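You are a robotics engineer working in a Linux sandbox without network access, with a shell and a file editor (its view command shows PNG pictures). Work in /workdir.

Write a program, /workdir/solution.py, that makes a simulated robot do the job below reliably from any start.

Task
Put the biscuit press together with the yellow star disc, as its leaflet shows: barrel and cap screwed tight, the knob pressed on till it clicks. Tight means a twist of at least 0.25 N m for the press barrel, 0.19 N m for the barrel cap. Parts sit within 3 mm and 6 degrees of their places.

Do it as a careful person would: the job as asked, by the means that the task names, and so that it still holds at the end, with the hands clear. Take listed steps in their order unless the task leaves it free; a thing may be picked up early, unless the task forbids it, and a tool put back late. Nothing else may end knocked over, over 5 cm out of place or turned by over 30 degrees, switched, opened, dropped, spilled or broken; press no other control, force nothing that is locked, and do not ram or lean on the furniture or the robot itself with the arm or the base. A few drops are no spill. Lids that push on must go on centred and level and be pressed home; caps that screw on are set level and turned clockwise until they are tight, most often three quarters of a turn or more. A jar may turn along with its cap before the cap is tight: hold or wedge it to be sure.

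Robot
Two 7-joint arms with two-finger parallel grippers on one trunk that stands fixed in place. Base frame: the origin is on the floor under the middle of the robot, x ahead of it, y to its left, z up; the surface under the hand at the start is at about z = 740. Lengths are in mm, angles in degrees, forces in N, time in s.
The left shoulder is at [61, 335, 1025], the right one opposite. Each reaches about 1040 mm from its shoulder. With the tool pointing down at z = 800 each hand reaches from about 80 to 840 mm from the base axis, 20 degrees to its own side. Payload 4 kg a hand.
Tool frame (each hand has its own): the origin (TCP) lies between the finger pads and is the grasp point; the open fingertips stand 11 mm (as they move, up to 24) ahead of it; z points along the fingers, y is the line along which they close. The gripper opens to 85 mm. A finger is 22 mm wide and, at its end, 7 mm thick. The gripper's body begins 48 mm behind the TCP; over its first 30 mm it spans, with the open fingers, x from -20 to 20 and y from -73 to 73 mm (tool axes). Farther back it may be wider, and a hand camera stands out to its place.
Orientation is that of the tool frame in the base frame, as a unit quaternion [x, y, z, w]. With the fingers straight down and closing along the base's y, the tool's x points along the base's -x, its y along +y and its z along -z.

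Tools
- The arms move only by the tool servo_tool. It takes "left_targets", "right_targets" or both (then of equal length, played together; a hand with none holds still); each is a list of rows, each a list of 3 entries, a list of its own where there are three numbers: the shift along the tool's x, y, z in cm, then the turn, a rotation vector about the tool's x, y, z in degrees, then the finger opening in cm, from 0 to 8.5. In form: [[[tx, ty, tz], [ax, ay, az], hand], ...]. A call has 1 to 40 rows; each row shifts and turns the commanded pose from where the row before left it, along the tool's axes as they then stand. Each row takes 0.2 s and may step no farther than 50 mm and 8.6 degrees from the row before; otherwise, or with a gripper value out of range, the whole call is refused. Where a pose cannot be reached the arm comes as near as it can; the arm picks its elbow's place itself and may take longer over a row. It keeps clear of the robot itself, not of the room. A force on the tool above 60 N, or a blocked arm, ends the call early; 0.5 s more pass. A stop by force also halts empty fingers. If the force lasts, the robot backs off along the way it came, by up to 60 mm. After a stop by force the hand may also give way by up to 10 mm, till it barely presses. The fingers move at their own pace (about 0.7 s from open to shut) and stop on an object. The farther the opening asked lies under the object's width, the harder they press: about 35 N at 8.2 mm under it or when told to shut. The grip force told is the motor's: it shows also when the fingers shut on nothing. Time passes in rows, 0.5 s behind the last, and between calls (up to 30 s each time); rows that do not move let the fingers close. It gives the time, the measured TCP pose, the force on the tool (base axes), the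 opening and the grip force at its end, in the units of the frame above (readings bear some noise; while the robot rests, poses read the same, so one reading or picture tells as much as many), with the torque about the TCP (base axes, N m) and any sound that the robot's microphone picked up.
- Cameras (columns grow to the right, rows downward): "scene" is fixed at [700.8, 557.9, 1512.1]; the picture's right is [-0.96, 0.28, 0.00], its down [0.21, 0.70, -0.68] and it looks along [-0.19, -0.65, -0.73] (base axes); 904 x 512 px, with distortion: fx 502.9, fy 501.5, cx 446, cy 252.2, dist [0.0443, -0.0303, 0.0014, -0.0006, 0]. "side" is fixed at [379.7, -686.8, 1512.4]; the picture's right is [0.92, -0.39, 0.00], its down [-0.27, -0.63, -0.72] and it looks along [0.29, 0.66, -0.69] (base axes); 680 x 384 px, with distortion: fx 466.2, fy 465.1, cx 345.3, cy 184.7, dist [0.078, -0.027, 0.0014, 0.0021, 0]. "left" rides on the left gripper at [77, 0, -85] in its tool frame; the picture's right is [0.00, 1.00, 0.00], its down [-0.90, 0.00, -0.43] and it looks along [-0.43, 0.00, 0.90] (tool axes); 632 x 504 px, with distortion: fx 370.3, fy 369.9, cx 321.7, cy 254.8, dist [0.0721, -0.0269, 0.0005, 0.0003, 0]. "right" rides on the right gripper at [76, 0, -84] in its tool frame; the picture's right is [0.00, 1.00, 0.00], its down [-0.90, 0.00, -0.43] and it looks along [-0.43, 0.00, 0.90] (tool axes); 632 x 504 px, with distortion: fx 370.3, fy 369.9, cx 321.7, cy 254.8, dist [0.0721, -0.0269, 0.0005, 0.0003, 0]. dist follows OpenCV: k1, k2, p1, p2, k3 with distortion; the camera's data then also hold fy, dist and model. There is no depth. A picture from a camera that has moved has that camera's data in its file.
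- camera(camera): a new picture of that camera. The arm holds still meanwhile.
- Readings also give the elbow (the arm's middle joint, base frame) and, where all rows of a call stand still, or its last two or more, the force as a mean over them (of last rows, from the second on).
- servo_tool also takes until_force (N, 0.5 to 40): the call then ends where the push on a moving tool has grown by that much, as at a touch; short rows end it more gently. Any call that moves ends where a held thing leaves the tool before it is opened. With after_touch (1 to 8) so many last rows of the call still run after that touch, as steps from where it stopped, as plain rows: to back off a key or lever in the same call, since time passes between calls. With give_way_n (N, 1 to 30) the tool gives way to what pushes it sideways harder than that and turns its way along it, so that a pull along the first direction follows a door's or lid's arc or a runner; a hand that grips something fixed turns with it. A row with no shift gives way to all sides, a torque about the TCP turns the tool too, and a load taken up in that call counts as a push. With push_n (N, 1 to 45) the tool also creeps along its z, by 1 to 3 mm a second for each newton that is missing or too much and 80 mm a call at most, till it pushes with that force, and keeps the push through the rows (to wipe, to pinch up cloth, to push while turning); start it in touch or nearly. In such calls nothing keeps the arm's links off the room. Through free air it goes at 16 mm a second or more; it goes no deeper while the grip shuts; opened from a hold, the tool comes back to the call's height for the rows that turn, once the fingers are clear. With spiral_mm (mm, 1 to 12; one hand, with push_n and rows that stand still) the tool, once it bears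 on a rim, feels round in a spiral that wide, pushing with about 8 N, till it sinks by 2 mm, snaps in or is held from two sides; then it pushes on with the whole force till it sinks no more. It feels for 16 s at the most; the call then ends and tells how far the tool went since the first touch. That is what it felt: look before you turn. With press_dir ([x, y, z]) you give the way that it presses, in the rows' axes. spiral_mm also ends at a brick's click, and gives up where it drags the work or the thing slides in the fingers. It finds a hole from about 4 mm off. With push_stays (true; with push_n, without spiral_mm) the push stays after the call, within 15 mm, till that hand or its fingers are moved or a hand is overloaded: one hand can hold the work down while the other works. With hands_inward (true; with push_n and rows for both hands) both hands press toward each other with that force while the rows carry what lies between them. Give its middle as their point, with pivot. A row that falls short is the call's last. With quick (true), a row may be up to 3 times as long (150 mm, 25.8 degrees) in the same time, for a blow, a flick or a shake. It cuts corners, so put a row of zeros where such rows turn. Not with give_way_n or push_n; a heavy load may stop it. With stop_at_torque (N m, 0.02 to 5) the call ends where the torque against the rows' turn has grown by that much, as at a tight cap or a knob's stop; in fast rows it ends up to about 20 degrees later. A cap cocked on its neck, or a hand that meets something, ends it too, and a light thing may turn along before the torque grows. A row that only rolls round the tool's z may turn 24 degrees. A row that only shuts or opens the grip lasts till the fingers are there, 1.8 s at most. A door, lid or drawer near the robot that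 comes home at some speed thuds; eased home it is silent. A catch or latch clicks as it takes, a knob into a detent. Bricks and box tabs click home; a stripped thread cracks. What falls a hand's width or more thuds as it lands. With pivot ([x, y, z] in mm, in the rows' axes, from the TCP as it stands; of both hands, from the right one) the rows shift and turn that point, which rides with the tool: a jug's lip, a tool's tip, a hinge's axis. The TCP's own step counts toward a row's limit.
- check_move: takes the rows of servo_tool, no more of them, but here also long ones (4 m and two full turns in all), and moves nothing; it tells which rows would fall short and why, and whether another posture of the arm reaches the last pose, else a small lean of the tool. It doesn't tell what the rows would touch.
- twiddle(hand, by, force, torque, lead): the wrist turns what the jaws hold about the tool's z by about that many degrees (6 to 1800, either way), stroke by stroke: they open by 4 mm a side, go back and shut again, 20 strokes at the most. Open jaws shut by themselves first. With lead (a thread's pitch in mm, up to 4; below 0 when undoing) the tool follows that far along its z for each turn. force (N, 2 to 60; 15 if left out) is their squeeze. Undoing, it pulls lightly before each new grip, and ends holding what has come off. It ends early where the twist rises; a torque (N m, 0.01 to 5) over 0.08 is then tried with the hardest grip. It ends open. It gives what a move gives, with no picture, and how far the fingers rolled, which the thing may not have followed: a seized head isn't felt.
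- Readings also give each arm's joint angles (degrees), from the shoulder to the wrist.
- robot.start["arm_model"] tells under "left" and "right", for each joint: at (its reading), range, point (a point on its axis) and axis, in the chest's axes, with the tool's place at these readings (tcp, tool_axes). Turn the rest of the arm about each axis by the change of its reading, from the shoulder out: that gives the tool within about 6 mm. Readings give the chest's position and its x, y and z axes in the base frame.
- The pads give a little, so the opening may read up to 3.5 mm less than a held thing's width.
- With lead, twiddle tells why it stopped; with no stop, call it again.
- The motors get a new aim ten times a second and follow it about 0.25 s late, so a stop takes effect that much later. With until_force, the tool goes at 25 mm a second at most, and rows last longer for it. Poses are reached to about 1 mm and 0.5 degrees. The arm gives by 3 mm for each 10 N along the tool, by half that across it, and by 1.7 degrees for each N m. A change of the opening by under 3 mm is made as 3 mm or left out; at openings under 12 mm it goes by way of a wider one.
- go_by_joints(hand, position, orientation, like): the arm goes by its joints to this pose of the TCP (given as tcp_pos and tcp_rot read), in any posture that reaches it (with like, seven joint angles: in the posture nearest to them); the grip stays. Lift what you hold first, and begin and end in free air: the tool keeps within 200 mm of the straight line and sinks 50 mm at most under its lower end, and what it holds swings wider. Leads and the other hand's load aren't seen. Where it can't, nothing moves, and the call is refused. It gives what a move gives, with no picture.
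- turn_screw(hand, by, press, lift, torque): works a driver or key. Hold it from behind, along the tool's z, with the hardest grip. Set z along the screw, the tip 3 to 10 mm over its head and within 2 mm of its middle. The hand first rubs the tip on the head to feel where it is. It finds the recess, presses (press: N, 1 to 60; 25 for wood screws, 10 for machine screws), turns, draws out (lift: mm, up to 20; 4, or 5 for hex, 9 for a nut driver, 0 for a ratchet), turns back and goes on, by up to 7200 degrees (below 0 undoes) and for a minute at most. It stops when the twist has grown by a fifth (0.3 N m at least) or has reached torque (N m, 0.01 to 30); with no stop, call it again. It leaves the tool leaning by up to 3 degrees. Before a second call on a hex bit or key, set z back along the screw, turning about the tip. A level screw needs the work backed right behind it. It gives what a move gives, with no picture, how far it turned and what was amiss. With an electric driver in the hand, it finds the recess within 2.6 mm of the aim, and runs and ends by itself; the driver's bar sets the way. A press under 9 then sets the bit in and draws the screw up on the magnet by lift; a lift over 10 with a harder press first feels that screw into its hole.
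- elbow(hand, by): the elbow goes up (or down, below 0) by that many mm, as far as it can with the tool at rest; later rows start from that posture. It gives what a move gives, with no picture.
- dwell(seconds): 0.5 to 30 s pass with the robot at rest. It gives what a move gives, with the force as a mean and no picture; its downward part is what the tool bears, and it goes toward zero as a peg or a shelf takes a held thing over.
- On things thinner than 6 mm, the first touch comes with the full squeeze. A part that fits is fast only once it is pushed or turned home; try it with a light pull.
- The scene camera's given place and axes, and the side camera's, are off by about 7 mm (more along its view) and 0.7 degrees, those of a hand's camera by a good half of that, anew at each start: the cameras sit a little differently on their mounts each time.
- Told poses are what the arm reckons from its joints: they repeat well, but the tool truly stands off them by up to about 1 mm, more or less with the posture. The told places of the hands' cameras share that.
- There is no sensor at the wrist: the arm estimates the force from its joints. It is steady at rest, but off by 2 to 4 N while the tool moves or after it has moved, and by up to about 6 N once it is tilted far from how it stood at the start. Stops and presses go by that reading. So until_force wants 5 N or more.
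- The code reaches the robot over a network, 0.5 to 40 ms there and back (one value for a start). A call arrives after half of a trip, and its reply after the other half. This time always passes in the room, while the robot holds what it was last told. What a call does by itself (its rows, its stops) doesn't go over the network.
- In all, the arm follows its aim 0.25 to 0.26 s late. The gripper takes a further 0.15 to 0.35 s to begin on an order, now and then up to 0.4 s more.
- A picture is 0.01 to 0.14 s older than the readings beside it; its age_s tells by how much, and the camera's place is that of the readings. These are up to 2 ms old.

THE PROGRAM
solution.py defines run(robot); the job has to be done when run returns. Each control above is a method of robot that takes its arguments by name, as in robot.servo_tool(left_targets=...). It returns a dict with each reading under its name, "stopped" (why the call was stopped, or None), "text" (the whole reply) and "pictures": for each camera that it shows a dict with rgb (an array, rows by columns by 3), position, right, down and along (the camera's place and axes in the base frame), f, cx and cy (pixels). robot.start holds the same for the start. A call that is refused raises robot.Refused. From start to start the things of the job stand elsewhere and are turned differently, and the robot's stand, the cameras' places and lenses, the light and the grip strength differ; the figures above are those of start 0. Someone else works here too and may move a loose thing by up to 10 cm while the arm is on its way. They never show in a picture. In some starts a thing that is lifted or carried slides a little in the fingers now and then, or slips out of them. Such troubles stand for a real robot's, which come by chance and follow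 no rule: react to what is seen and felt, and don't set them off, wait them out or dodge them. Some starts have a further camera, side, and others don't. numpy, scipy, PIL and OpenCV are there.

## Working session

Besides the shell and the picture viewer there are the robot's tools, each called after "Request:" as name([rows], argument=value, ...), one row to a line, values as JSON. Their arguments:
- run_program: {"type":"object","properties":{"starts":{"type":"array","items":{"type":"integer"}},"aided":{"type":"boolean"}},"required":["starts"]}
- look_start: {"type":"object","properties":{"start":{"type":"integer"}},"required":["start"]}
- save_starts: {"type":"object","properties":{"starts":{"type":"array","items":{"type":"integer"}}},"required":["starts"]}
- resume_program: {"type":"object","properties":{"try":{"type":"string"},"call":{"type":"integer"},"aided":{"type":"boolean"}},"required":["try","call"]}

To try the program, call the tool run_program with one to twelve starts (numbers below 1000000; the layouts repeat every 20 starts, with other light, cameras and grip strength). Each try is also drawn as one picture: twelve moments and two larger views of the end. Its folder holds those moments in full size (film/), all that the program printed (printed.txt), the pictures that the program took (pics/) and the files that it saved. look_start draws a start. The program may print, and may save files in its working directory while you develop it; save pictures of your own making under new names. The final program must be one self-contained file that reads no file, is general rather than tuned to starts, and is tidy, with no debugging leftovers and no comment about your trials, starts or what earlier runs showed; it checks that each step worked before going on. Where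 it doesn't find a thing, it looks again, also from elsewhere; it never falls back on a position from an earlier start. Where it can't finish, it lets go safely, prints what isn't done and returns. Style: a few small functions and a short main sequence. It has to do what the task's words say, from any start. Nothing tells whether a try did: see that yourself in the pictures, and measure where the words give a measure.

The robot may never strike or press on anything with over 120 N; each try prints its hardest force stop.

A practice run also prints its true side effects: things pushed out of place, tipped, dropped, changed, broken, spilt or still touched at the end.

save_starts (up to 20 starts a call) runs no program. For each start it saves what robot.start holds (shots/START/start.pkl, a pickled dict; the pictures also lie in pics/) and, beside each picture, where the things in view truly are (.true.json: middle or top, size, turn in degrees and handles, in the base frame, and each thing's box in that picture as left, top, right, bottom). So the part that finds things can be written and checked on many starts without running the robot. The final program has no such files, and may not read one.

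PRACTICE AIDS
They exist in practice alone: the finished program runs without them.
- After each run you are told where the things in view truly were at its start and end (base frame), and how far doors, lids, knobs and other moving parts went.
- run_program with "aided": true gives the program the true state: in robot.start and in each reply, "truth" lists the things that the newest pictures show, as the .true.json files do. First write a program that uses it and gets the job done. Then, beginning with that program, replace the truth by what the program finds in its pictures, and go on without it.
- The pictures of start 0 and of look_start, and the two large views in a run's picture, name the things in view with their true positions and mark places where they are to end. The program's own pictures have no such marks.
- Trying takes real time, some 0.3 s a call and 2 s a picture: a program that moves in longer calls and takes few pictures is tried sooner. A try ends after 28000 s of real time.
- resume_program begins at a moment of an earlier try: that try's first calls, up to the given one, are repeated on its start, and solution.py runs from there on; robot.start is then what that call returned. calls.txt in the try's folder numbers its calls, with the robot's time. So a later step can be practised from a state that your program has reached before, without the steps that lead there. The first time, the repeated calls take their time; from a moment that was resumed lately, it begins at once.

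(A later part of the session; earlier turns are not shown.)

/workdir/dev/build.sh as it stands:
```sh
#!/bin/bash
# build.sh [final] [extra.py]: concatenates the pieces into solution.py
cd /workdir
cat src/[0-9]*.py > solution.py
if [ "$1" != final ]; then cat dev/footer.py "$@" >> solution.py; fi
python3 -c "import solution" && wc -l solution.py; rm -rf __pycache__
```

```bash
cd /workdir && cat src/60_steps.py dev/footer.py
```

```text
# ---------------------------------------------------------------- the steps

# entry: height of the part's underside where it meets the press; loose: where it comes to rest before it is made fast,
# give or take play; top: height to be felt when it is home, with the fingers open by feeler; twist: N m to tighten it.
Joint = namedtuple('Joint', 'entry loose play top feeler twist')
JOINTS = {DISC: Joint(25, 12, 0, 17, 0, 0), BARREL: Joint(25, 21.8, 1.6, 132, 36, 0.38),
          PLUNGER: Joint(132, 17, 15, 164, 0, 0), CAP: Joint(164, 127, 2.5, 136, 36, 0.32),
          KNOB: Joint(164, 155, 4.5, 183, 0, 0)}
RIM = 25


def upright_at(table, arms, spot, opening, what):
    """An arm and a clear pose for it with the fingers straight down at the spot."""
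    tools, points = [Pose(spot, hand_turn(yaw)) for yaw in range(0, 360, 15)], table.obstacles([FOOT] + table.fitted)
    arm, (tool,) = table.choose([(price(arm, tool, hand_boxes(opening), points), arm, [tool])
                                 for arm in arms for tool in tools], what)
    return arm, tool


def feel_table(table, arm):
    """Touches the bare table to learn its height as this arm reckons it."""
    _, tool = upright_at(table, [arm], free_spots(table)[0][1] + UP * 45, 0, 'feel the table')
    table.go(arm, tool, 0)
    arm.lower(fingertip(0) + 2, 40)
    height = arm.pose.p[2] - fingertip(0)
    arm.rise(30)
    if abs(height) > 15:
        raise Trouble('the table is not felt where it is seen')
    arm.table += height


def holds_on_foot(table, spot, but):
    """Options to hold the foot from the side, low enough to leave the top to the other hand."""
    points, options = table.obstacles(but), []
    for arm, heading in itertools.product(table.arms, range(30, 150, 10)):
        R = hand_turn(180 - arm.sign * heading, 66)
        tool = Pose(spot + UP * 17.5 - 14 * R[:, 2], R)
        back = tool.shifted(-65 * tool.axis)
        cost = price(arm, tool, hand_boxes(76), points) + price(arm, back, hand_boxes(76), points)
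        options.append((cost / 2, arm, [back, tool]))
    return options


def place_foot(table):
    """Stands the empty foot where both arms get at it and nothing is in their way, unless it is there."""
    if table.fitted or table.site and FOOT in table.places and np.linalg.norm(table.places[FOOT].p - table.site.p) < 20:
        return
    spots = [(extra + abs(spot[1]) / 15 + min(hold[0] for hold in holds_on_foot(table, spot, [FOOT, DISC, BARREL])), spot)
             for extra, spot in free_spots(table, [FOOT])[:40]]
    set_down(table, fetch(table, FOOT), sorted(spots, key=lambda entry: entry[0])[:3])
    table.site = table.places[FOOT]


def calibrate(table, arm):
    """Learns how the hand's camera really sits, from views of the foot from all round."""
    place_foot(table)
    sightings, shift = [], (0, 25, -25, 45)[len(table.unlucky) % 4]
    for roll, height, aside in ((60, 140, 60), (60, 55, 0), (150, 70, -35), (240, 55, 0), (240, 140, 60)):
        foot = table.places[FOOT].p
        R = hand_turn(bearing(foot - arm.shoulder) + arm.sign * (roll + shift))
        tool = Pose(foot + UP * height + R[:, 1] * aside, R)
        while gap(hand_boxes(85), tool, table.obstacles()) < 15:
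            tool = tool.shifted(UP * 10)
        table.go(arm, tool, 85)
        view = table.look(arm)
        pose = table.see(arm, view, FOOT)
        sightings.append((table.unblocked(view, arm, FOOT, pose), pose))
    error, table.places[FOOT], residual = camera_error_from(sightings)
    if residual > 2.5:
        raise Trouble('the views of the foot do not agree')
    arm.camera_error, arm.camera_doubt = error, 0


def feel_in(arm, foot, yaw):
    """Lowers the held part into the press, trying spots round its axis till the part goes in."""
    joint = JOINTS[arm.part]
    for hop in [0 * X] + [spin(UP * (a + 20 * r)) @ X * r for r in (1.3, 2.6) for a in range(0, 360, 60)]:
        start = carrying(arm, foot + hop + UP * (joint.entry + 3), yaw)
        arm.move(start, step=5, until_force=10)
        arm.trim(start)
        home = start.p[2] - 3 - (joint.entry - joint.loose)
        if arm.lower(home + joint.play, start.p[2] - home + 4):
            return arm.rise(0.8)
        arm.rise(start.p[2] - arm.pose.p[2])
    raise Trouble(f'the {arm.part.name} does not go in')


def hold_in_mouth(arm, foot, yaw):
    """Brings the disc to where it drops into the foot: the fingers don't fit in and stay just over the rim."""
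    tool = carrying(arm, foot + UP * RIM, yaw)
    tool = tool.shifted(UP * (RIM + 0.5 - (tool @ corners(hand_boxes(DISC.width)))[:, 2].min()))
    arm.move(tool.shifted(UP * 3), step=5, until_force=10)
    arm.trim(tool.shifted(UP * 3), 0.8)
    arm.trim(tool, 0.5)


def insert(table, part):
    """Brings the part over the press, sees how it sits in the fingers, lowers it and lets go of it there."""
    arm, joint, options = fetch(table, part), JOINTS[part], []
    foot, points = table.places[FOOT].p, table.obstacles([FOOT] + table.fitted)
    for yaw, side in itertools.product(range(0, 360, 15), (65, -65)):
        home = carrying(arm, foot + UP * joint.loose, yaw)
        aside = carrying(arm, foot + UP * (joint.entry + 25), yaw).shifted(flat(home.R @ [-20, side, -110]))
        cost = price(arm, home, arm.boxes(), points) + price(arm, aside, arm.boxes(), points)
        options.append((cost, arm, [aside, home], yaw))
    _, (aside, _), yaw = table.choose(options, f'bring the {part.name} to the press')
    table.go(arm, aside)
    view = table.look(arm)
    measure_hold(arm, view)
    if not well_held(arm):
        raise Trouble(f'the {part.name} does not sit well in the fingers')
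    planned, foot = foot, table.see(arm, view, FOOT).p
    if np.linalg.norm(foot - planned) > 20:
        raise Trouble('the foot has moved')
    arm.move(carrying(arm, foot + UP * (joint.entry + 12), yaw))
    (hold_in_mouth if part is DISC else feel_in)(arm, foot, yaw)
    arm.let_go(part.width + 14)
    table.fitted.append(part)
    arm.rise(40)


def feel_top(table, part, force=6):
    """Presses on the top of the press and tells by how much it stands too high."""
    joint = JOINTS[part]
    level = joint.top + fingertip(joint.feeler)
    clear = max(joint.top, 164 * (PLUNGER in table.fitted), RIM) + 40
    arm, tool = upright_at(table, table.arms, table.places[FOOT].p + UP * (clear + 24), 36, 'feel the press')
    table.go(arm, tool, 60)
    over = Pose(table.find(arm, FOOT).p + UP * (clear + 10), tool.R)
    arm.asked = joint.feeler
    arm.move(over)
    arm.fingers(joint.feeler)
    arm.lower(level + joint.loose - part.seat + 1.2, arm.pose.p[2] - level + 6)
    if force > 6:
        arm.touch(30, force)
    height = arm.pose.p[2] - level
    arm.rise(clear - joint.top)
    return height


def settle(table, part, off):
    """Closes the fingers round a part that is caught on the press from three sides, so that it drops in."""
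    spot = table.places[FOOT].p + UP * max(part.seat + off, RIM + 0.5) + grip_on(part, 0, 0).p
    arm, tool = upright_at(table, table.arms, spot, 76, f'settle the {part.name}')
    table.go(arm, tool.shifted(UP * 50), part.width + 20)
    tool = Pose(table.find(arm, FOOT).p + UP * spot[2], tool.R)
    for turn in (0, 60, -60):
        arm.move(tool.turned(UP * turn, tool.p), step=5, until_force=10)
        arm.trim(tool)
        arm.fingers(part.width - 5)
        arm.fingers(part.width + 20)
    arm.rise(50)


def twist_tight(table, turner, holder, part):
    """Turns the part till it stops, then on in small steps till the holding hand feels the whole twist."""
    twist, start, joint = JOINTS[part].twist, turner.pose, turner.joints[6]
    for _ in range(4):
        turner.reply = turner.robot.twiddle(hand=turner.side, by=1200, force=20, torque=twist - 0.05, lead=2.5)
        turner.asked = turner.opening
        table.threaded |= 'the twist' in turner.reply['text']
        turner.unwind(joint)
        turner.move(start)
        turner.trim(start)
        turner.fingers(0)
        rest = holder.torque()
        felt = any(not turner.send([[[0, 0, 0], [0, 0, 0.75], 0]] * 2) and rest - holder.torque() > twist for _ in range(12))
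        turner.fingers(part.width + 14)
        turner.move(start)
        if felt:
            return
    raise Trouble(f'the {part.name} does not get tight')


def screw(table, part):
    """One hand holds the foot while the other screws the part tight from above."""
    options, foot = [], table.places[FOOT].p
    height = JOINTS[part].top + (3 if part is BARREL else 7)
    for (cost, holder, poses), flip in itertools.product(holds_on_foot(table, foot, [FOOT] + table.fitted), (45, 225)):
        turner, yaw = table.other(holder), bearing(poses[1].axis) + flip
        sweep = [Pose(foot + UP * height, hand_turn(yaw - by)) for by in (0, 65, 130)]
        cost += max(price(turner, tool, hand_boxes(72), table.obstacles([FOOT] + table.fitted)) for tool in sweep)
        options.append((cost, holder, poses, sweep[0]))
    holder, (back, side), top = table.choose(options, f'hold the foot for the {part.name}')
    turner = table.other(holder)
    table.go(turner, top.shifted(UP * 75), 76)
    moved = table.find(turner, FOOT).p - foot
    top, back, side = top.shifted(moved), back.shifted(moved), side.shifted(moved)
    table.together = True
    table.go(holder, back, 76)
    off = table.find(holder, FOOT).p - foot - moved
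    if np.linalg.norm(off) > 8:
        raise Trouble('the foot has moved')
    side = side.shifted(side.R[:, 1] * (off @ side.R[:, 1]))
    holder.move(side, step=8, until_force=12)
    holder.trim(side, 0.8)
    holder.fingers(0)
    if not holder.grips(FOOT.width):
        raise Trouble('the fingers did not close on the foot')
    turner.move(top.shifted(UP * 40))
    turner.move(top, step=6, until_force=10)
    turner.trim(top)
    twist_tight(table, turner, holder, part)
    withdraw(table)


def withdraw(table):
    """Opens the empty hands and draws them back along their fingers, the upper one first."""
    for arm in sorted(table.arms, key=lambda arm: -arm.pose.p[2]):
        if arm.part and not arm.grips(arm.part.width):
            spot = flat((arm.pose @ arm.hold).p)
            if FOOT in table.places and np.linalg.norm(spot - table.places[FOOT].p) < 20:
                table.fitted.append(arm.part)
            else:
                table.lose(arm.part, spot)
            table.fallen.add(arm.part)
            arm.part = None
        if arm.pose.p[2] < 230:
            if not arm.part:
                arm.let_go(max(arm.asked, arm.opening + 14))
            arm.send(arm.rows([arm.drawn_in(arm.pose.shifted(65 * (UP if arm.part else -arm.pose.axis)))], step=20))
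    table.together = False


def fit_part(table, part):
    """Puts the part in, feels that it sits, makes it fast in the way that it takes and feels that it is home."""
    joint = JOINTS[part]
    place_foot(table)
    if part not in table.fitted:
        table.arms[0].clicked = table.arms[1].clicked = False
        insert(table, part)
    off = feel_top(table, part)
    if off < -2.5:
        table.fitted.remove(part)
        table.lose(part, table.places[FOOT].p)
        raise Trouble(f'the {part.name} is not in the press')
    if part is BARREL and off < 2.4 and not table.threaded:
        table.fitted.remove(part)
        table.places[part], table.ends_known = table.seat(part) @ END_FOR_END, True
        raise Trouble('the barrel does not meet the thread, so its other end goes down')
    if off > joint.loose - part.seat + 2:
        settle(table, part, off)
        raise Trouble(f'the {part.name} was caught {off:.0f} mm over its place')
    if joint.twist:
        screw(table, part)
    if joint.loose > part.seat and abs(feel_top(table, part, 28 if part is KNOB else 6)) > 2:
        raise Trouble(f'the {part.name} has not gone home')
    if part is KNOB and not any(arm.clicked for arm in table.arms):
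        raise Trouble('the knob has not clicked')


def attempt(table, step, *arguments):
    """Does a step; after a trouble it draws back, finds everything anew and tries again in another way."""
    table.unlucky = []
    for turn in range(10):
        try:
            if turn:
                withdraw(table)
            if table.missing():
                table.survey()
            return step(table, *arguments)
        except table.troubles as trouble:
            print(f'Trouble: {trouble}.')
            table.unlucky += table.chosen
    raise Trouble


def stand_back(table):
    """Puts down what is still held and takes both hands away."""
    with contextlib.suppress(*table.troubles):
        withdraw(table)
    for arm in table.arms:
        with contextlib.suppress(*table.troubles):
            if arm.part:
                put_aside(table, arm)
        with contextlib.suppress(*table.troubles):
            table.park(arm)


def run(robot):
    table, to_do = Table(robot), list(PARTS[1:])
    with contextlib.suppress(*table.troubles):
        for arm in table.arms:
            arm.untangle()
        for step, arm in itertools.product((feel_table, calibrate), table.arms):
            attempt(table, step, arm)
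        while to_do:
            attempt(table, fit_part, to_do[0])
            to_do.pop(0)
    stand_back(table)
    print(f'Not done: {", ".join(part.name for part in to_do)}.' if to_do else 'The press is put together.')


# ================= development logging (not part of the final program) =================
import time as _time, pickle as _pickle, traceback as _tb
np.set_printoptions(precision=1, suppress=True, linewidth=220)
_NAMES={'foot':'biscuit press foot','press':'biscuit press foot','yellow disc':'yellow star disc','barrel':'press barrel','plunger':'press plunger','cap':'barrel cap','knob':'plunger knob'}
class _D: t=0; truth=[]; log=None; views=[]; depth=0; n=0; calls=0; table=None
def _L(*a):
    if _D.log is None: _D.log=open('log.txt','w')
    print('%6.1f c%d'%(_D.t,_D.calls),'  '*_D.depth,*a,file=_D.log,flush=True)
def _tr(part):
    for t in _D.truth:
        if t['name']==_NAMES[part.name]: return t
def _cmp(part,pose):
    t=_tr(part)
    if not t: return ''
    p=[q for q in PARTS if _NAMES[q.name]==t['name']][0]
    return 'err %s true %s tilt %s yaw %s'%(middle_of(p,pose)+UP*740-t['centre'],t['centre'],t['tilt'],t['yaw'])
def _ps(p): return '%s yaw %.0f lean %.1f'%(p.p,bearing(spin(swing(p.axis,-UP))@-p.R[:,0]),angle(p.axis,-UP))
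_STD=('time','left_','right_','chest','right joints','left joints')
def _extra(r): return ' | '.join(l for l in r['text'].split('\n') if not l.startswith(_STD))[:400]
class _Robot:
    def __init__(s,r): s._r=r; s.start=r.start; s.Refused=r.Refused
    def __getattr__(s,k):
        f=getattr(s._r,k)
        def g(**kw):
            try: r=f(**kw)
            except s.Refused as e: _L('REFUSED',k,e); raise
            _D.calls+=1
            if 'time' in r: _D.t=r['time']
            if k=='camera':
                _D.truth=r.get('truth') or []
                if isinstance(_D.truth,dict): _D.truth=_D.truth['things']
            elif k=='check_move':
                if 'every row is in reach' not in r['text']: _L('check',list(kw)[0][:1],r['text'].replace('\n',' ')[:260])
            else:
                sd='left' if 'left_targets' in kw or kw.get('hand')=='left' else 'right'
                if k=='dwell': _L('dwell T',r['left_ft_torque'],r['right_ft_torque'],'F',r['left_wrist_force'],r['right_wrist_force'],_extra(r))
                else:
                    p=Pose(np.array(r[sd+'_tcp_pos'])-UP*740,Rotation.from_quat(r[sd+'_tcp_rot']).as_matrix())
                    _L('.',sd[0].upper(),k[:5],len(kw.get(sd+'_targets',[])),{a:b for a,b in kw.items() if 'targets' not in a and a not in('hand','position','orientation','like')} or '',_ps(p),'w',r[sd+'_gripper_width'],'F',r[sd+'_wrist_force'],'J',np.array(r[sd+'_joint angles']).round().astype(int),'ez',round(r[sd+'_elbow'][2]-740),_extra(r).replace('the force on the tool changed by as much as was asked; the commanded pose now','force')[:300])
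            return r
        return g
def _wrap(owner,name,before=None,after=None):
    f=owner[name] if isinstance(owner,dict) else getattr(owner,name)
    def g(*a,**k):
        if before: _L('>',name,before(*a,**k))
        _D.depth+=bool(before)
        try: r=f(*a,**k)
        except Trouble as e:
            if not hasattr(e,'seen'): e.seen=1; _L('TROUBLE in',name,e)
            raise
        finally: _D.depth-=bool(before)
        if after:
            m=after(r,*a,**k)
            if m is not None: _L('=',name,m)
        return r
    if isinstance(owner,dict): owner[name]=g
    else: setattr(owner,name,g)
def _nm(*a,**k): return ' '.join(getattr(x,'name',getattr(x,'side','')) for x in a if isinstance(x,(Part,Arm)))
_G=globals()
for _n in ('pick','set_down','feel_table','place_foot','calibrate','insert','screw','withdraw','fit_part','settle'): _wrap(_G,_n,_nm)
_wrap(_G,'feel_top',_nm,lambda r,*a:'%.1f'%r)
_wrap(Table,'survey',_nm,lambda r,t,*a:'; '.join('%s %s ax %s'%(p.name,q.p,q.axis) for p,q in t.places.items())+' clutter %d'%len(t.clutter))
_wrap(Table,'lose',None,lambda r,t,p,near:'LOST %s %s'%(p.name,near))
_wrap(Table,'see',None,lambda r,t,arm,v,p,*a:'%s %s score %.2f share %.2f %s'%(p.name,r.p,_D.last.score,_D.last.share,_cmp(p,r)))
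def _keep(r,*a): _D.last=r
_wrap(_G,'refit',None,_keep)
def _keepfit(r,*a,**k): _D.fits.append(r.score)
_D.fits=[]
_wrap(_G,'fit',None,_keepfit)
def _mh0(arm,v): _D.fits=[]; _D.h0=arm.hold; return ''
_wrap(_G,'measure_hold',_mh0,lambda r,arm,v:'%s moved %s (underside %s) turned %s scores %s %s'%(arm.part.name,arm.hold@(UP*arm.part.grip)-_D.h0@(UP*arm.part.grip),arm.hold.p-_D.h0.p,swing(_D.h0.axis,arm.hold.axis),' '.join('%.2f'%x for x in _D.fits),_cmp(arm.part,v.tool@arm.hold)))
_wrap(_G,'camera_error_from',None,lambda r,*a:'%s %s foot %s res %.2f'%(r[0].p,np.round(rotvec_of(r[0].R),2).tolist(),r[1].p,r[2]))
_View=View.__init__
def _view(self,picture,arm):
    _View(self,picture,arm)
    t=_D.table
    e=dict(n=len(_D.views),call=_D.calls,side=arm.side,pic={k:v for k,v in picture.items() if k!='rgb'},png=cv2.imencode('.png',picture['rgb'])[1].tobytes(),table=arm.table,w=arm.opening,error=(arm.camera_error.p,arm.camera_error.R),mount=(arm.mount.p,arm.mount.R),doubt=arm.camera_doubt,truth=_D.truth,part=arm.part and arm.part.name,hold=arm.part and (arm.hold.p,arm.hold.R),places={p.name:(q.p,q.R) for p,q in t.places.items()},fitted=[p.name for p in t.fitted])
    _D.views.append(e); _L('view',e['n'],arm.side)
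View.__init__=_view
_Table=Table.__init__
def _table(self,robot): _D.table=self; self.places={}; self.fitted=[]; _Table(self,robot)
Table.__init__=_table
_run=run
def run(robot):
    t0=_time.process_time()
    try: _run(_Robot(robot))
    except Exception: _L(_tb.format_exc()); print(_tb.format_exc()[-700:])
    finally:
        _pickle.dump(_D.views,open('views.pkl','wb')); print('t=%.0f calls=%d views=%d cpu=%.0f'%(_D.t,_D.calls,len(_D.views),_time.process_time()-t0))
```

```bash
cd /workdir && dev/build.sh && cat dev/lg.sh dev/exp.py | head -60; ls runs
```

```text
1406 solution.py
#!/bin/bash
# lg.sh run [from-pattern] [lines] [width]: the log, compact
f=/workdir/runs/$1/log.txt
sed -n "/${2:-view 0 }/,\$p" $f | sed -e 's/stopped in row \([0-9]*\) (\(left\|right\) hand): force lies on the row.s line, as far along as the tool got/STOP \1/' -e "s/{'until_force': \([0-9]*\)}/uf\1/" -e 's/  */ /g' -e 's/ servo / /' | head -${3:-100} | cut -c1-${4:-200}
def _run(robot):
    table=Table(robot)
    for arm in table.arms: arm.untangle()
    table.survey()
    for step, arm in itertools.product((feel_table, calibrate), table.arms):
        attempt(table, step, arm)
    arm=fetch(table,BARREL)
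    put_aside(table,arm)
    stand_back(table)
002_start0
003_start5
004_start5
005_start5
006_start5
007_start0
008_start5
009_start5
010_start5
011_start5
012_start5
013_start18
013_start38
013_start58
014_start5
015_start2
015_start5
016_start2
016_start5
017_start102
017_start104
017_start105
017_start116
018_start104
019_start104
020_start100
020_start101
020_start102
020_start103
020_start104
020_start106
020_start107
020_start108
020_start109
020_start116
021_start103
021_start104
021_start112
021_start116
022_start103
022_start106
022_start107
022_start108
022_start109
022_start112
023_start103
023_start109
```

Request:
run_program(starts=[108,110,111,113,114,115], aided=true)

```text
start 108: the program ran to its end; ended at 270 s after 178 calls; force stops 0; side effects: bp barrel is still touched; picture: runs/024_start108/film.png
truly, at the start (base frame, mm): biscuit press foot middle [583.0, 69.0, 752.0], turned 6.0 degrees; yellow star disc middle [715.0, -208.0, 761.0], turned 107.0 degrees; press plunger middle [645.0, -14.0, 813.0], turned 159.0 degrees; press barrel middle [734.0, 23.0, 763.0], turned -91.0 degrees; barrel cap middle [512.0, -65.0, 750.0], turned 158.0 degrees; plunger knob middle [723.0, -79.0, 754.0], turned -128.0 degrees; pressing block middle [580.0, 435.0, 752.0], turned 90.0 degrees; pink flower disc middle [641.0, -232.0, 761.0], turned 107.0 degrees; pressing block middle [670.0, 435.0, 752.0], turned 90.0 degrees; disc rest middle [715.0, -208.0, 749.0], turned -163.0 degrees; strainer plate middle [590.0, 540.0, 748.0], turned 90.0 degrees; thrust collar middle [755.0, 435.0, 744.0], turned 90.0 degrees
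truly, at the end (base frame, mm): biscuit press foot middle [402.0, 39.0, 752.0], turned 5.0 degrees; yellow star disc middle [402.0, 39.0, 754.0], turned -119.0 degrees; press plunger middle [645.0, -14.0, 813.0], turned 159.0 degrees; press barrel middle [456.0, 471.0, 972.0], turned -47.0 degrees; barrel cap middle [512.0, -65.0, 750.0], turned 158.0 degrees; plunger knob middle [723.0, -79.0, 754.0], turned -128.0 degrees; pressing block middle [580.0, 435.0, 752.0], turned 90.0 degrees; strainer plate middle [590.0, 540.0, 748.0], turned 90.0 degrees; pressing block middle [670.0, 435.0, 752.0], turned 90.0 degrees; pressing plate middle [710.0, 540.0, 753.0], turned 90.0 degrees; thrust collar middle [755.0, 435.0, 744.0], turned 90.0 degrees; pink flower disc middle [641.0, -232.0, 761.0], turned 107.0 degrees
Trouble: the barrel does not meet the thread, so its other end goes down.
Trouble: it found no way there; nothing moved.
Trouble: it found no way there; nothing moved.
Trouble: it found no way there; nothing moved.
Trouble: it found no way there; nothing moved.
Trouble: it found no way there; nothing moved.
Trouble: it found no way there; nothing moved.
Trouble: it found no way there; nothing moved.
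Trouble: it found no way there; nothing moved.
Trouble: it found no way there; nothing moved.
Not done: barrel, plunger, cap, knob.
t=270 calls=168 views=31 cpu=35

start 110: the program ran to its end; ended at 744 s after 427 calls; force stops 0; side effects: none; picture: runs/024_start110/film.png
truly, at the start (base frame, mm): biscuit press foot middle [622.0, -110.0, 752.0], turned -165.0 degrees; yellow star disc middle [657.0, -386.0, 761.0], turned 101.0 degrees; press plunger middle [754.0, -38.0, 813.0], turned -16.0 degrees; press barrel middle [583.0, -243.0, 763.0], turned -18.0 degrees; barrel cap middle [611.0, 68.0, 750.0], turned -96.0 degrees; plunger knob middle [699.0, -167.0, 754.0], turned -148.0 degrees; pressing block middle [580.0, 235.0, 752.0], turned 90.0 degrees; pressing block middle [670.0, 235.0, 752.0], turned 90.0 degrees; strainer plate middle [590.0, 340.0, 748.0], turned 90.0 degrees; pressing plate middle [710.0, 340.0, 753.0], turned 90.0 degrees; thrust collar middle [755.0, 235.0, 744.0], turned 90.0 degrees; pink flower disc middle [580.0, -401.0, 761.0], turned 101.0 degrees
truly, at the end (base frame, mm): biscuit press foot middle [457.0, 4.0, 752.0], turned 145.0 degrees; yellow star disc middle [456.0, 4.0, 754.0], turned 124.0 degrees; press plunger middle [457.0, 5.0, 830.0], turned 23.0 degrees; press barrel middle [457.0, 4.0, 814.0], turned 110.0 degrees; barrel cap middle [457.0, 4.0, 872.0], turned -97.0 degrees; plunger knob middle [457.0, 5.0, 909.0], turned -122.0 degrees; pink flower disc middle [580.0, -401.0, 761.0], turned 101.0 degrees; strainer plate middle [590.0, 340.0, 748.0], turned 90.0 degrees; disc rest middle [657.0, -386.0, 749.0], turned -169.0 degrees; pressing block middle [580.0, 235.0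, 752.0], turned 90.0 degrees; green clover disc middle [733.0, -372.0, 761.0], turned 101.0 degrees; pressing plate middle [710.0, 340.0, 753.0], turned 90.0 degrees; pressing block middle [670.0, 235.0, 752.0], turned 90.0 degrees
Trouble: the barrel does not meet the thread, so its other end goes down.
The press is put together.
t=744 calls=427 views=53 cpu=40

start 111: the program ran to its end; ended at 711 s after 403 calls; force stops 0; side effects: none; picture: runs/024_start111/film.png
truly, at the start (base frame, mm): biscuit press foot middle [642.0, -32.0, 752.0], turned -14.0 degrees; yellow star disc middle [522.0, -308.0, 761.0], turned 66.0 degrees; press plunger middle [723.0, 11.0, 813.0], turned 103.0 degrees; press barrel middle [440.0, -138.0, 763.0], turned -31.0 degrees; barrel cap middle [644.0, 69.0, 750.0], turned -82.0 degrees; plunger knob middle [700.0, -237.0, 754.0], turned 106.0 degrees; pressing block middle [530.0, 285.0, 752.0], turned 90.0 degrees; pink flower disc middle [450.0, -277.0, 761.0], turned 66.0 degrees; pressing block middle [620.0, 285.0, 752.0], turned 90.0 degrees; disc rest middle [522.0, -308.0, 749.0], turned 156.0 degrees; green clover disc middle [593.0, -339.0, 761.0], turned 66.0 degrees; strainer plate middle [540.0, 390.0, 748.0], turned 90.0 degrees; thrust collar middle [705.0, 285.0, 744.0], turned 90.0 degrees; pressing plate middle [660.0, 390.0, 753.0], turned 90.0 degrees
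truly, at the end (base frame, mm): biscuit press foot middle [484.0, 7.0, 752.0], turned -11.0 degrees; yellow star disc middle [484.0, 7.0, 754.0], turned 90.0 degrees; press plunger middle [485.0, 7.0, 830.0], turned 134.0 degrees; press barrel middle [484.0, 7.0, 814.0], turned 73.0 degrees; barrel cap middle [484.0, 7.0, 872.0], turned -84.0 degrees; plunger knob middle [485.0, 7.0, 909.0], turned 131.0 degrees; strainer plate middle [540.0, 390.0, 748.0], turned 90.0 degrees; green clover disc middle [593.0, -339.0, 761.0], turned 66.0 degrees; pink flower disc middle [450.0, -277.0, 761.0], turned 66.0 degrees; disc rest middle [522.0, -308.0, 749.0], turned 156.0 degrees; pressing block middle [530.0, 285.0, 752.0], turned 90.0 degrees; pressing plate middle [660.0, 390.0, 753.0], turned 90.0 degrees; pressing block middle [620.0, 285.0, 752.0], turned 90.0 degrees; thrust collar middle [705.0, 285.0, 744.0], turned 90.0 degrees
truly, parts that move: brown carton back top flap turns from 90 (shut) to 0 (open) degrees: 0 at the start, 0 to 0 on the way, 0 at the end; brown carton front top flap turns from 90 (shut) to 0 (open) degrees: 0 at the start, 0 to 0 on the way, 0 at the end; brown carton left top flap turns from 90 (shut) to 0 (open) degrees: 0 at the start, 0 to 0 on the way, 0 at the end
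Trouble: the foot does not lie as it did.
Trouble: the barrel does not meet the thread, so its other end goes down.
The press is put together.
t=711 calls=403 views=56 cpu=42

start 113: the program ran to its end; ended at 803 s after 455 calls; force stops 1, the hardest at 60 N; side effects: none; picture: runs/024_start113/film.png
truly, at the start (base frame, mm): biscuit press foot middle [547.0, -154.0, 752.0], turned -142.0 degrees; yellow star disc middle [531.0, -261.0, 761.0], turned 102.0 degrees; press plunger middle [628.0, 115.0, 813.0], turned -107.0 degrees; press barrel middle [625.0, 218.0, 763.0], turned -23.0 degrees; barrel cap middle [377.0, -114.0, 750.0], turned -88.0 degrees; plunger knob middle [692.0, -45.0, 754.0], turned -115.0 degrees; pink flower disc middle [455.0, -277.0, 761.0], turned 102.0 degrees; disc rest middle [531.0, -261.0, 749.0], turned -168.0 degrees; green clover disc middle [607.0, -245.0, 761.0], turned 102.0 degrees; pressing block middle [530.0, 385.0, 752.0], turned 90.0 degrees
truly, at the end (base frame, mm): biscuit press foot middle [484.0, 4.0, 752.0], turned -140.0 degrees; yellow star disc middle [485.0, 3.0, 754.0], turned 113.0 degrees; press plunger middle [485.0, 5.0, 830.0], turned -116.0 degrees; press barrel middle [484.0, 4.0, 814.0], turned -161.0 degrees; barrel cap middle [484.0, 4.0, 872.0], turned -82.0 degrees; plunger knob middle [485.0, 5.0, 909.0], turned -114.0 degrees; strainer plate middle [540.0, 490.0, 748.0], turned 90.0 degrees; pressing block middle [530.0, 385.0, 752.0], turned 90.0 degrees; pressing block middle [620.0, 385.0, 752.0], turned 90.0 degrees; pink flower disc middle [455.0, -277.0, 761.0], turned 102.0 degrees; pressing plate middle [660.0, 490.0, 753.0], turned 90.0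 degrees; disc rest middle [531.0, -261.0, 749.0], turned -168.0 degrees; thrust collar middle [705.0, 385.0, 744.0], turned 90.0 degrees; green clover disc middle [607.0, -245.0, 761.0], turned 102.0 degrees
Trouble: the foot does not lie as it did.
Trouble: the barrel does not meet the thread, so its other end goes down.
Trouble: it found no way there; nothing moved.
The press is put together.
t=803 calls=454 views=55 cpu=45

start 114: the program ran to its end; ended at 746 s after 398 calls; force stops 0; side effects: none; picture: runs/024_start114/film.png
truly, at the start (base frame, mm): biscuit press foot middle [672.0, 91.0, 752.0], turned -158.0 degrees; yellow star disc middle [620.0, -234.0, 761.0], turned 96.0 degrees; press plunger middle [572.0, 49.0, 813.0], turned 110.0 degrees; press barrel middle [353.0, 21.0, 763.0], turned -169.0 degrees; barrel cap middle [686.0, -122.0, 750.0], turned -62.0 degrees; plunger knob middle [468.0, 126.0, 754.0], turned 40.0 degrees; pink flower disc middle [543.0, -241.0, 761.0], turned 96.0 degrees; disc rest middle [620.0, -234.0, 749.0], turned -174.0 degrees; green clover disc middle [698.0, -226.0, 761.0], turned 96.0 degrees; pressing block middle [530.0, 385.0, 752.0], turned 90.0 degrees; pressing block middle [620.0, 385.0, 752.0], turned 90.0 degrees; biscuit press leaflet middle [859.0, -271.0, 873.0], turned -94.0 degrees; strainer plate middle [540.0, 490.0, 748.0], turned 90.0 degrees; thrust collar middle [705.0, 385.0, 744.0], turned 90.0 degrees; pressing plate middle [660.0, 490.0, 753.0], turned 90.0 degrees
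truly, at the end (base frame, mm): biscuit press foot middle [501.0, -13.0, 752.0], turned 157.0 degrees; yellow star disc middle [502.0, -14.0, 754.0], turned 112.0 degrees; press plunger middle [502.0, -13.0, 830.0], turned 109.0 degrees; press barrel middle [501.0, -13.0, 814.0], turned -66.0 degrees; barrel cap middle [501.0, -13.0, 872.0], turned -27.0 degrees; plunger knob middle [502.0, -13.0, 909.0], turned -1.0 degrees; strainer plate middle [540.0, 490.0, 748.0], turned 90.0 degrees; pressing block middle [530.0, 385.0, 752.0], turned 90.0 degrees; pressing block middle [620.0, 385.0, 752.0], turned 90.0 degrees; pressing plate middle [660.0, 490.0, 753.0], turned 90.0 degrees; pink flower disc middle [543.0, -241.0, 761.0], turned 96.0 degrees; thrust collar middle [705.0, 385.0, 744.0], turned 90.0 degrees; disc rest middle [620.0, -234.0, 749.0], turned -174.0 degrees
Trouble: the barrel slipped out of the fingers.
Trouble: the foot is not seen where it was.
The press is put together.
t=746 calls=398 views=64 cpu=61

start 115: the program ran to its end; ended at 696 s after 397 calls; force stops 0; side effects: none; picture: runs/024_start115/film.png
truly, at the start (base frame, mm): biscuit press foot middle [635.0, 23.0, 752.0], turned 68.0 degrees; yellow star disc middle [614.0, -368.0, 761.0], turned 66.0 degrees; press plunger middle [764.0, -122.0, 813.0], turned -178.0 degrees; press barrel middle [620.0, -151.0, 763.0], turned -37.0 degrees; barrel cap middle [507.0, -159.0, 750.0], turned 81.0 degrees; plunger knob middle [523.0, 51.0, 754.0], turned 121.0 degrees; pressing block middle [580.0, 285.0, 752.0], turned 90.0 degrees; pink flower disc middle [543.0, -336.0, 761.0], turned 66.0 degrees; pressing block middle [670.0, 285.0, 752.0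], turned 90.0 degrees; strainer plate middle [590.0, 390.0, 748.0], turned 90.0 degrees; disc rest middle [614.0, -368.0, 749.0], turned 156.0 degrees; thrust collar middle [755.0, 285.0, 744.0], turned 90.0 degrees; green clover disc middle [686.0, -399.0, 761.0], turned 66.0 degrees; pressing plate middle [710.0, 390.0, 753.0], turned 90.0 degrees
truly, at the end (base frame, mm): biscuit press foot middle [397.0, -1.0, 752.0], turned 107.0 degrees; yellow star disc middle [397.0, -1.0, 754.0], turned 106.0 degrees; press plunger middle [397.0, -1.0, 830.0], turned -125.0 degrees; press barrel middle [397.0, -1.0, 814.0], turned 53.0 degrees; barrel cap middle [397.0, -1.0, 872.0], turned 59.0 degrees; plunger knob middle [397.0, -1.0, 909.0], turned 131.0 degrees; pink flower disc middle [543.0, -336.0, 761.0], turned 66.0 degrees; strainer plate middle [590.0, 390.0, 748.0], turned 90.0 degrees; disc rest middle [614.0, -368.0, 749.0], turned 156.0 degrees; pressing block middle [580.0, 285.0, 752.0], turned 90.0 degrees; green clover disc middle [686.0, -399.0, 761.0], turned 66.0 degrees; pressing plate middle [710.0, 390.0, 753.0], turned 90.0 degrees; pressing block middle [670.0, 285.0, 752.0], turned 90.0 degrees
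Trouble: the barrel does not meet the thread, so its other end goes down.
Trouble: the cap slipped out of the fingers.
The press is put together.
t=696 calls=397 views=55 cpu=35
```

```bash
cd /workdir && dev/lg.sh 024_start108 'does not meet' 70 230
```

```text
 201.6 c126 TROUBLE in fit_part the barrel does not meet the thread, so its other end goes down
 201.6 c126 > withdraw 
 202.7 c127 . L 1 [402.1 39.6 195.1] yaw 105 lean 0.1 w 50.0 F [1.3, -1.1, -1.6] J [44 25 5 96 -2 59 37] ez 666 
 203.4 c128 . L 1 [402.1 39.6 195.2] yaw 105 lean 0.1 w 50.0 F [1.3, -1.0, -1.8] J [44 25 5 96 -2 59 37] ez 666 
 204.9 c129 . L 5 [402.2 40. 259.4] yaw 105 lean 0.1 w 50.0 F [0.8, 0.0, -1.1] J [44 21 5 89 -2 70 37] ez 677 
 204.9 c129 > fit_part barrel
 204.9 c129 > place_foot 
 204.9 c129 > insert barrel
 204.9 c129 > pick barrel
 207.3 c131 . L 9 [399. 33.3 183. ] yaw 60 lean 34.9 w 73.2 F [-2.0, -1.4, 1.6] J [63 38 3 87 29 76 48] ez 618 
 207.3 c132 view 26 left
 207.3 c132 = see barrel [403.1 40.7 132. ] score 0.83 share 0.90 err [1.1 1.7 0.5] true [402.0, 39.0, 814.0] tilt 180 yaw -121.0
 208.4 c133 . L 2 [399.5 35.2 156.8] yaw 60 lean 34.9 w 73.2 F [-2.2, -1.7, 1.2] J [63 40 3 89 29 72 46] ez 608 
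 210.3 c134 . L 7 uf10 [400.2 35.3 128. ] yaw 60 lean 34.9 w 73.2 F [-2.4, -1.7, 1.5] J [63 42 3 91 30 69 44] ez 596 
 210.3 c135 view 27 left
 210.3 c135 = see barrel [402.5 39.6 132. ] score 0.57 share 1.00 err [0.5 0.6 0.5] true [402.0, 39.0, 814.0] tilt 180 yaw -121.0
 213.7 c136 . L 1 [400.2 35.2 128.3] yaw 60 lean 34.9 w 46.7 F [-2.7, -1.8, 1.3] J [63 42 3 91 30 69 44] ez 596 
 214.4 c137 . L 1 [400.2 35.2 128.3] yaw 60 lean 34.9 w 46.7 F [-2.8, -1.6, 1.6] J [63 42 3 91 30 69 44] ez 596 
 215.5 c138 . L 3 [399.9 35.6 153.2] yaw 60 lean 34.9 w 46.7 F [-0.9, 0.6, 0.8] J [62 40 3 90 30 72 46] ez 607 
 215.5 c138 > set_down left
 229.9 c140 . L 39 [560.9 104. 54.6] yaw -100 lean 55.1 w 46.7 F [-1.8, 0.8, 0.1] J [ 65 81 58 53 -8 86 -111] ez 343 
 232.1 c141 . L elbow 0 {'by': 300} [560.7 103.3 55.3] yaw -100 lean 55.1 w 46.7 F [-2.2, -1.4, 0.7] J [ 53 73 17 52 27 90 -131] ez 406 left hand out of reach, approached as far as the arm can: row 1
 232.1 c142 view 28 left
 233.0 c143 . L 2 [560.1 104. 45.8] yaw -100 lean 55.1 w 46.7 F [-2.6, -0.8, -0.2] J [ 53 74 18 52 27 89 -132] ez 400 
 236.8 c144 . L 18 uf6 [560.9 103.5 28.3] yaw -100 lean 55.1 w 46.7 F [-1.9, -0.1, 1.3] J [ 53 76 18 51 27 88 -132] ez 386 STOP 16
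 237.9 c145 . L 1 [560.9 103.5 28.3] yaw -100 lean 55.1 w 70.9 F [-1.6, -0.1, 0.9] J [ 53 76 18 51 27 88 -132] ez 386 
 238.6 c146 . L 1 [560.9 103.5 28.2] yaw -100 lean 55.1 w 70.9 F [-1.8, -0.2, 1.0] J [ 53 76 18 51 27 88 -132] ez 386 
 239.9 c147 . L 4 [560.6 103. 72.8] yaw -100 lean 55.1 w 70.9 F [-3.0, 0.2, 0.5] J [ 53 71 18 53 27 90 -130] ez 417 
 239.9 c147 > pick barrel
 247.3 c149 . L 30 [578.8 208.3 87.7] yaw 80 lean 41.9 w 73.9 F [2.2, 1.8, -1.6] J [-29 60 -40 81 172 -57 -72] ez 497 
 249.0 c150 . L elbow 0 {'by': 300} [578.6 208.5 87.4] yaw 80 lean 41.9 w 73.9 F [3.4, 3.0, 0.3] J [-17 54 -16 82 149 -62 -55] ez 532 left hand out of reach, approached as far as the arm can: row 1
 249.0 c151 view 29 left
 249.0 c151 = see barrel [563.8 99.4 23.4] score 0.99 share 1.00 err [ 1. -0. -0.6] true [573.0, 156.0, 764.0] tilt 90 yaw -10.0
 250.0 c152 . L 2 [583.4 207.5 59.6] yaw 80 lean 41.9 w 73.9 F [0.2, 0.4, 1.3] J [-16 58 -15 80 149 -61 -54] ez 511 
 251.9 c153 . L 7 uf10 [583.5 207.1 31.5] yaw 80 lean 41.9 w 73.9 F [0.7, 2.9, 1.1] J [-16 60 -14 80 148 -59 -51] ez 494 
 251.9 c154 view 30 left
 251.9 c154 = see barrel [563.6 99.6 23.4] score 0.97 share 1.00 err [ 0.8 0.2 -0.6] true [573.0, 156.0, 764.0] tilt 90 yaw -10.0
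 253.9 c155 . L 1 [583.6 207.2 31.8] yaw 80 lean 41.9 w 46.4 F [1.0, 3.0, 1.3] J [-16 60 -14 80 148 -59 -51] ez 494 
 254.6 c156 . L 1 [583.6 207.2 31.8] yaw 80 lean 41.9 w 46.4 F [0.9, 3.1, 1.4] J [-16 60 -14 80 148 -59 -51] ez 494 
 255.7 c157 . L 3 [582.9 207.2 56.6] yaw 80 lean 41.9 w 46.4 F [1.0, 0.8, -2.8] J [-16 58 -14 80 148 -61 -53] ez 511 
 258.9 c158 . L 13 [582.1 208.4 291. ] yaw 80 lean 41.8 w 46.4 F [-0.1, 3.3, -0.3] J [-16 40 -15 67 149 -86 -70] ez 609 
 258.9 c158 REFUSED go_by_joints it found no way there; nothing moved
 258.9 c158 > withdraw 
 258.9 c158 > fit_part barrel
 258.9 c158 > place_foot 
 258.9 c158 > insert barrel
 259.9 c159 . L 2 [582. 208.3 290.5] yaw 80 lean 41.8 w 46.4 F [-0.2, 3.1, -0.2] J [-16 40 -15 68 149 -86 -70] ez 609 
 259.9 c159 REFUSED go_by_joints it found no way there; nothing moved
 259.9 c159 > withdraw 
 259.9 c159 > fit_part barrel
 259.9 c159 > place_foot 
 259.9 c159 > insert barrel
 260.9 c160 . L 2 [581.8 208.5 290.5] yaw 80 lean 41.8 w 46.4 F [-0.2, 3.0, 0.0] J [-16 40 -15 68 149 -86 -70] ez 608 
 260.9 c160 REFUSED go_by_joints it found no way there; nothing moved
 260.9 c160 > withdraw 
 260.9 c160 > fit_part barrel
 260.9 c160 > place_foot 
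 260.9 c160 > insert barrel
 261.9 c161 . L 2 [581.8 208.5 290.6] yaw 80 lean 41.8 w 46.4 F [-0.1, 2.9, -0.1] J [-16 40 -15 68 149 -86 -70] ez 609 
 261.9 c161 REFUSED go_by_joints it found no way there; nothing moved
 261.9 c161 > withdraw 
 261.9 c161 > fit_part barrel
 261.9 c161 > place_foot 
 261.9 c161 > insert barrel
 262.8 c162 . L 2 [581.8 208.5 290.6] yaw 80 lean 41.8 w 46.4 F [-0.1, 3.1, -0.3] J [-16 40 -15 68 149 -86 -70] ez 608 
 262.8 c162 REFUSED go_by_joints it found no way there; nothing moved
 262.8 c162 > withdraw 
 262.8 c162 > fit_part barrel
 262.8 c162 > place_foot 
 262.8 c162 > insert barrel
```

```bash
cd /workdir && grep -n "REFUSED\|TROUBLE\|stopped.*60\|above 60" runs/024_start11*/log.txt | cut -c1-260
```

```text
runs/024_start110/log.txt:171: 219.4 c134    TROUBLE in fit_part the barrel does not meet the thread, so its other end goes down
runs/024_start111/log.txt:31:  65.5 c26        TROUBLE in pick the foot does not lie as it did
runs/024_start111/log.txt:182: 223.9 c139    TROUBLE in fit_part the barrel does not meet the thread, so its other end goes down
runs/024_start113/log.txt:29:  64.0 c23        TROUBLE in pick the foot does not lie as it did
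runs/024_start113/log.txt:171: 203.0 c127    TROUBLE in fit_part the barrel does not meet the thread, so its other end goes down
runs/024_start113/log.txt:310: 443.7 c250      . L servo 13  [473.7  74.2 272.1] yaw 101 lean 66.0 w 71.6 F [-0.5, -2.6, -0.3] J [ 29  32  46 121 -88  90 144] ez 637 stops so far: 1, the hardest at 60 N | stopped in row 13 (right hand): the force on the tool p
runs/024_start113/log.txt:311: 443.7 c250      REFUSED go_by_joints it found no way there; nothing moved
runs/024_start114/log.txt:161: 253.6 c136      TROUBLE in insert the barrel slipped out of the fingers
runs/024_start114/log.txt:325: 497.8 c268      TROUBLE in see the foot is not seen where it was
runs/024_start115/log.txt:162: 197.6 c123    TROUBLE in fit_part the barrel does not meet the thread, so its other end goes down
runs/024_start115/log.txt:334: 454.9 c263        TROUBLE in pick the cap slipped out of the fingers
```

```bash
cd /workdir && sed -n 296,330p runs/024_start113/log.txt | cut -c1-420
```

```text
 429.1 c238      dwell T [0.17, 0.04, 0.04] [-0.07, -0.17, 0.3] F [-1.0, -3.4, -2.4] [-0.2, 1.6, 3.6] 
 430.1 c239      . R servo 2  [481.4   2.3 135.9] yaw -37 lean 0.2 w 46.4 F [1.0, 1.9, 2.3] J [  5  66 -82  80  65  86  61] ez 460 
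 431.1 c240      dwell T [0.06, 0.02, -0.17] [0.02, 0.16, 0.57] F [-1.4, -4.2, -2.3] [1.0, 1.7, 3.5] 
 432.2 c241      . R servo 1  [482.3   1.8 135.6] yaw -38 lean 0.4 w 60.9 F [-0.4, -0.4, -1.4] J [  4  66 -81  80  65  86  60] ez 460 
 432.9 c242      . R servo 1  [482.3   1.8 135.7] yaw -38 lean 0.4 w 60.9 F [-0.4, -0.7, -1.5] J [  4  66 -81  80  65  86  60] ez 460 
 433.9 c243      . R servo 2  [481.1   2.  135.2] yaw -35 lean 0.0 w 60.9 F [-0.5, 0.1, -0.5] J [  5  66 -82  80  65  86  63] ez 459 
 433.9 c243      > withdraw 
 435.0 c244        . R servo 1  [481.1   2.  135.2] yaw -35 lean 0.0 w 74.8 F [-0.3, 0.1, -0.6] J [  5  66 -82  80  65  86  63] ez 459 
 435.7 c245        . R servo 1  [481.2   2.  135.2] yaw -35 lean 0.0 w 74.8 F [-0.3, 0.2, -0.5] J [  5  66 -82  80  65  86  63] ez 459 
 437.2 c246        . R servo 5  [481.1   2.7 200.5] yaw -35 lean 0.0 w 74.8 F [-1.4, 0.9, -2.7] J [  5  62 -85  75  62  93  66] ez 490 
 438.4 c247        . L servo 1  [481.4  14.4  23.5] yaw 100 lean 66.2 w 71.2 F [-2.2, -3.9, -1.8] J [  26   69   28  117 -113   91  172] ez 433 
 439.1 c248        . L servo 1  [481.4  14.4  23.5] yaw 100 lean 66.2 w 71.2 F [-2.2, -3.9, -1.8] J [  26   69   28  117 -113   91  172] ez 433 
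 440.6 c249        . L servo 5  [470.9  73.2  50.2] yaw 100 lean 66.3 w 71.2 F [-1.4, -2.9, -1.6] J [  21   67   34  121 -105   97  175] ez 448 
 440.6 c249    > feel_top barrel
 443.7 c250      . L servo 13  [473.7  74.2 272.1] yaw 101 lean 66.0 w 71.6 F [-0.5, -2.6, -0.3] J [ 29  32  46 121 -88  90 144] ez 637 stops so far: 1, the hardest at 60 N | stopped in row 13 (right hand): the force on the tool passed its limit at 60 N (the readings are from after the stop); the commanded pose is now the measured one
 443.7 c250      REFUSED go_by_joints it found no way there; nothing moved
 443.7 c250  > withdraw 
 444.9 c251    . R servo 1  [481.5   2.6 206.7] yaw -35 lean 2.0 w 85.3 F [-0.7, -1.8, -1.5] J [  4  61 -86  76  62  91  66] ez 495 stops so far: 1, the hardest at 60 N
 445.6 c252    . R servo 1  [481.5   2.7 206.8] yaw -35 lean 2.0 w 84.8 F [-0.9, -2.0, -1.6] J [  4  61 -86  76  62  91  66] ez 495 stops so far: 1, the hardest at 60 N
 447.1 c253    . R servo 5  [480.9   0.7 272.1] yaw -35 lean 2.0 w 85.3 F [0.0, 0.2, -1.4] J [  5  56 -88  69  58  98  69] ez 523 stops so far: 1, the hardest at 60 N
 447.1 c253  > fit_part barrel
 447.1 c253    > place_foot 
 447.1 c253    > feel_top barrel
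 451.5 c254      . R servo 19  [ 439.9 -499.6  273.3] yaw -120 lean 0.2 w 85.3 F [-0.1, 0.3, 0.8] J [-70  48 -94  91  48  92  37] ez 568 stops so far: 1, the hardest at 60 N
 454.2 c255      . R elbow 0 {'by': 300} [ 440.  -499.8  273.7] yaw -120 lean 0.1 w 85.3 F [-0.7, 1.0, -1.0] J [-49  20 -34  92  12  72  73] ez 681 right hand out of reach, approached as far as the arm can: row 1 | stops so far: 1, the hardest at 60 N
 456.8 c257      . L servo 10  [482.6   2.4 193.6] yaw 105 lean 0.2 w 60.5 F [0.6, -0.3, 0.9] J [ 69  47  62  79 -41  79  68] ez 569 stops so far: 1, the hardest at 60 N
 459.2 c258      . L elbow 0 {'by': 300} [482.2   2.2 194.2] yaw 105 lean 0.3 w 60.5 F [1.2, -0.5, -1.4] J [45 36 13 78 -8 68 44] ez 625 left hand out of reach, approached as far as the arm can: row 1 | stops so far: 1, the hardest at 60 N
 459.2 c259      view 35 left
 459.2 c259      = see foot [484.4   2.2   0. ] score 0.89 share 1.00 err [ 1.4 -0.8  0.2] true [483.0, 3.0, 752.0] tilt 0 yaw -136.0
 460.3 c260      . L servo 2  [484.8   2.6 181.6] yaw 105 lean 0.3 w 36.3 F [1.5, 1.2, 0.5] J [45 37 13 78 -8 66 44] ez 621 stops so far: 1, the hardest at 60 N
 461.0 c261      . L servo 1  [484.7   2.5 181.6] yaw 105 lean 0.3 w 36.3 F [1.4, 1.2, 0.5] J [45 37 13 78 -8 66 44] ez 621 stops so far: 1, the hardest at 60 N
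 461.8 c262      . L servo 1  [484.8   2.5 181.7] yaw 105 lean 0.3 w 36.3 F [1.5, 1.2, 0.5] J [45 37 13 78 -8 66 44] ez 621 stops so far: 1, the hardest at 60 N
 466.9 c263      . L servo 24 {'until_force': 6} [484.5   1.9 154.9] yaw 105 lean 0.3 w 36.3 F [2.5, -0.2, 2.0] J [44 38 12 80 -9 62 44] ez 613 stops so far: 1, the hardest at 60 N | stopped in row 23 (left hand): force lies on the row's line, as far along as the tool got
 468.2 c264      . L servo 4  [484.3   2.4 194.8] yaw 105 lean 0.3 w 36.3 F [2.5, -0.2, -2.3] J [44 36 12 77 -8 68 44] ez 624 stops so far: 1, the hardest at 60 N
 468.2 c264    = feel_top 0.3
```

```bash
cd /workdir && python3 - <<'E'
import pickle,glob,json
s=pickle.load(open('shots/0/start.pkl','rb'))
print(json.dumps(s['arm_model'],default=lambda x:x.tolist() if hasattr(x,'tolist') else str(x))[:3500])
E
```

```text
{"left": {"at": [7.56, 20.69, -30.99, 80.66, 10.6, 81.56, 141.35], "range": [[-175.0, 175.0], [-126.0, 126.0], [-175.0, 175.0], [2.0, 145.0], [-175.0, 175.0], [-117.0, 117.0], [-175.0, 175.0]], "point": [[60.0, 330.0, -128.4], [60.7, 335.3, 0.0], [135.2, 331.9, 196.8], [205.1, 317.1, 394.8], [362.8, 183.8, 365.3], [444.7, 118.5, 349.7], [444.6, 118.4, 182.3]], "axis": [[0.0, 0.0, -1.0], [0.1316, 0.9913, 0.0], [0.3502, -0.0465, 0.9355], [0.5903, 0.7864, -0.1819], [0.7744, -0.6154, -0.147], [0.6221, 0.7829, 0.0001], [-0.0002, 0.0002, -1.0]], "slides": [false, false, false, false, false, false, false], "tcp": [444.6, 118.4, 40.2], "tool_axes": [[-1.0, -0.0031, 0.0002], [-0.0031, 1.0, 0.0002], [-0.0002, 0.0002, -1.0]]}, "right": {"at": [-43.04, 33.96, -83.13, 86.92, 33.74, 88.69, 140.34], "range": [[-175.0, 175.0], [-126.0, 126.0], [-175.0, 175.0], [2.0, 145.0], [-175.0, 175.0], [-117.0, 117.0], [-175.0, 175.0]], "point": [[60.0, -330.0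, -128.4], [56.3, -333.9, 0.0], [137.9, -418.8, 174.5], [220.5, -494.9, 352.5], [377.9, -358.1, 351.4], [459.4, -290.6, 349.1], [459.5, -290.4, 181.6]], "axis": [[0.0, 0.0, 1.0], [0.6825, 0.7308, 0.0], [-0.4083, 0.3813, -0.8294], [-0.5201, 0.6495, 0.5547], [-0.7711, -0.6364, 0.0221], [-0.6366, 0.7712, -0.0007], [-0.001, 0.0, 1.0]], "slides": [false, false, false, false, false, false, false], "tcp": [459.6, -290.4, 39.6], "tool_axes": [[-1.0, 0.0022, -0.001], [0.0022, 1.0, 0.0], [0.001, 0.0, -1.0]]}}
```

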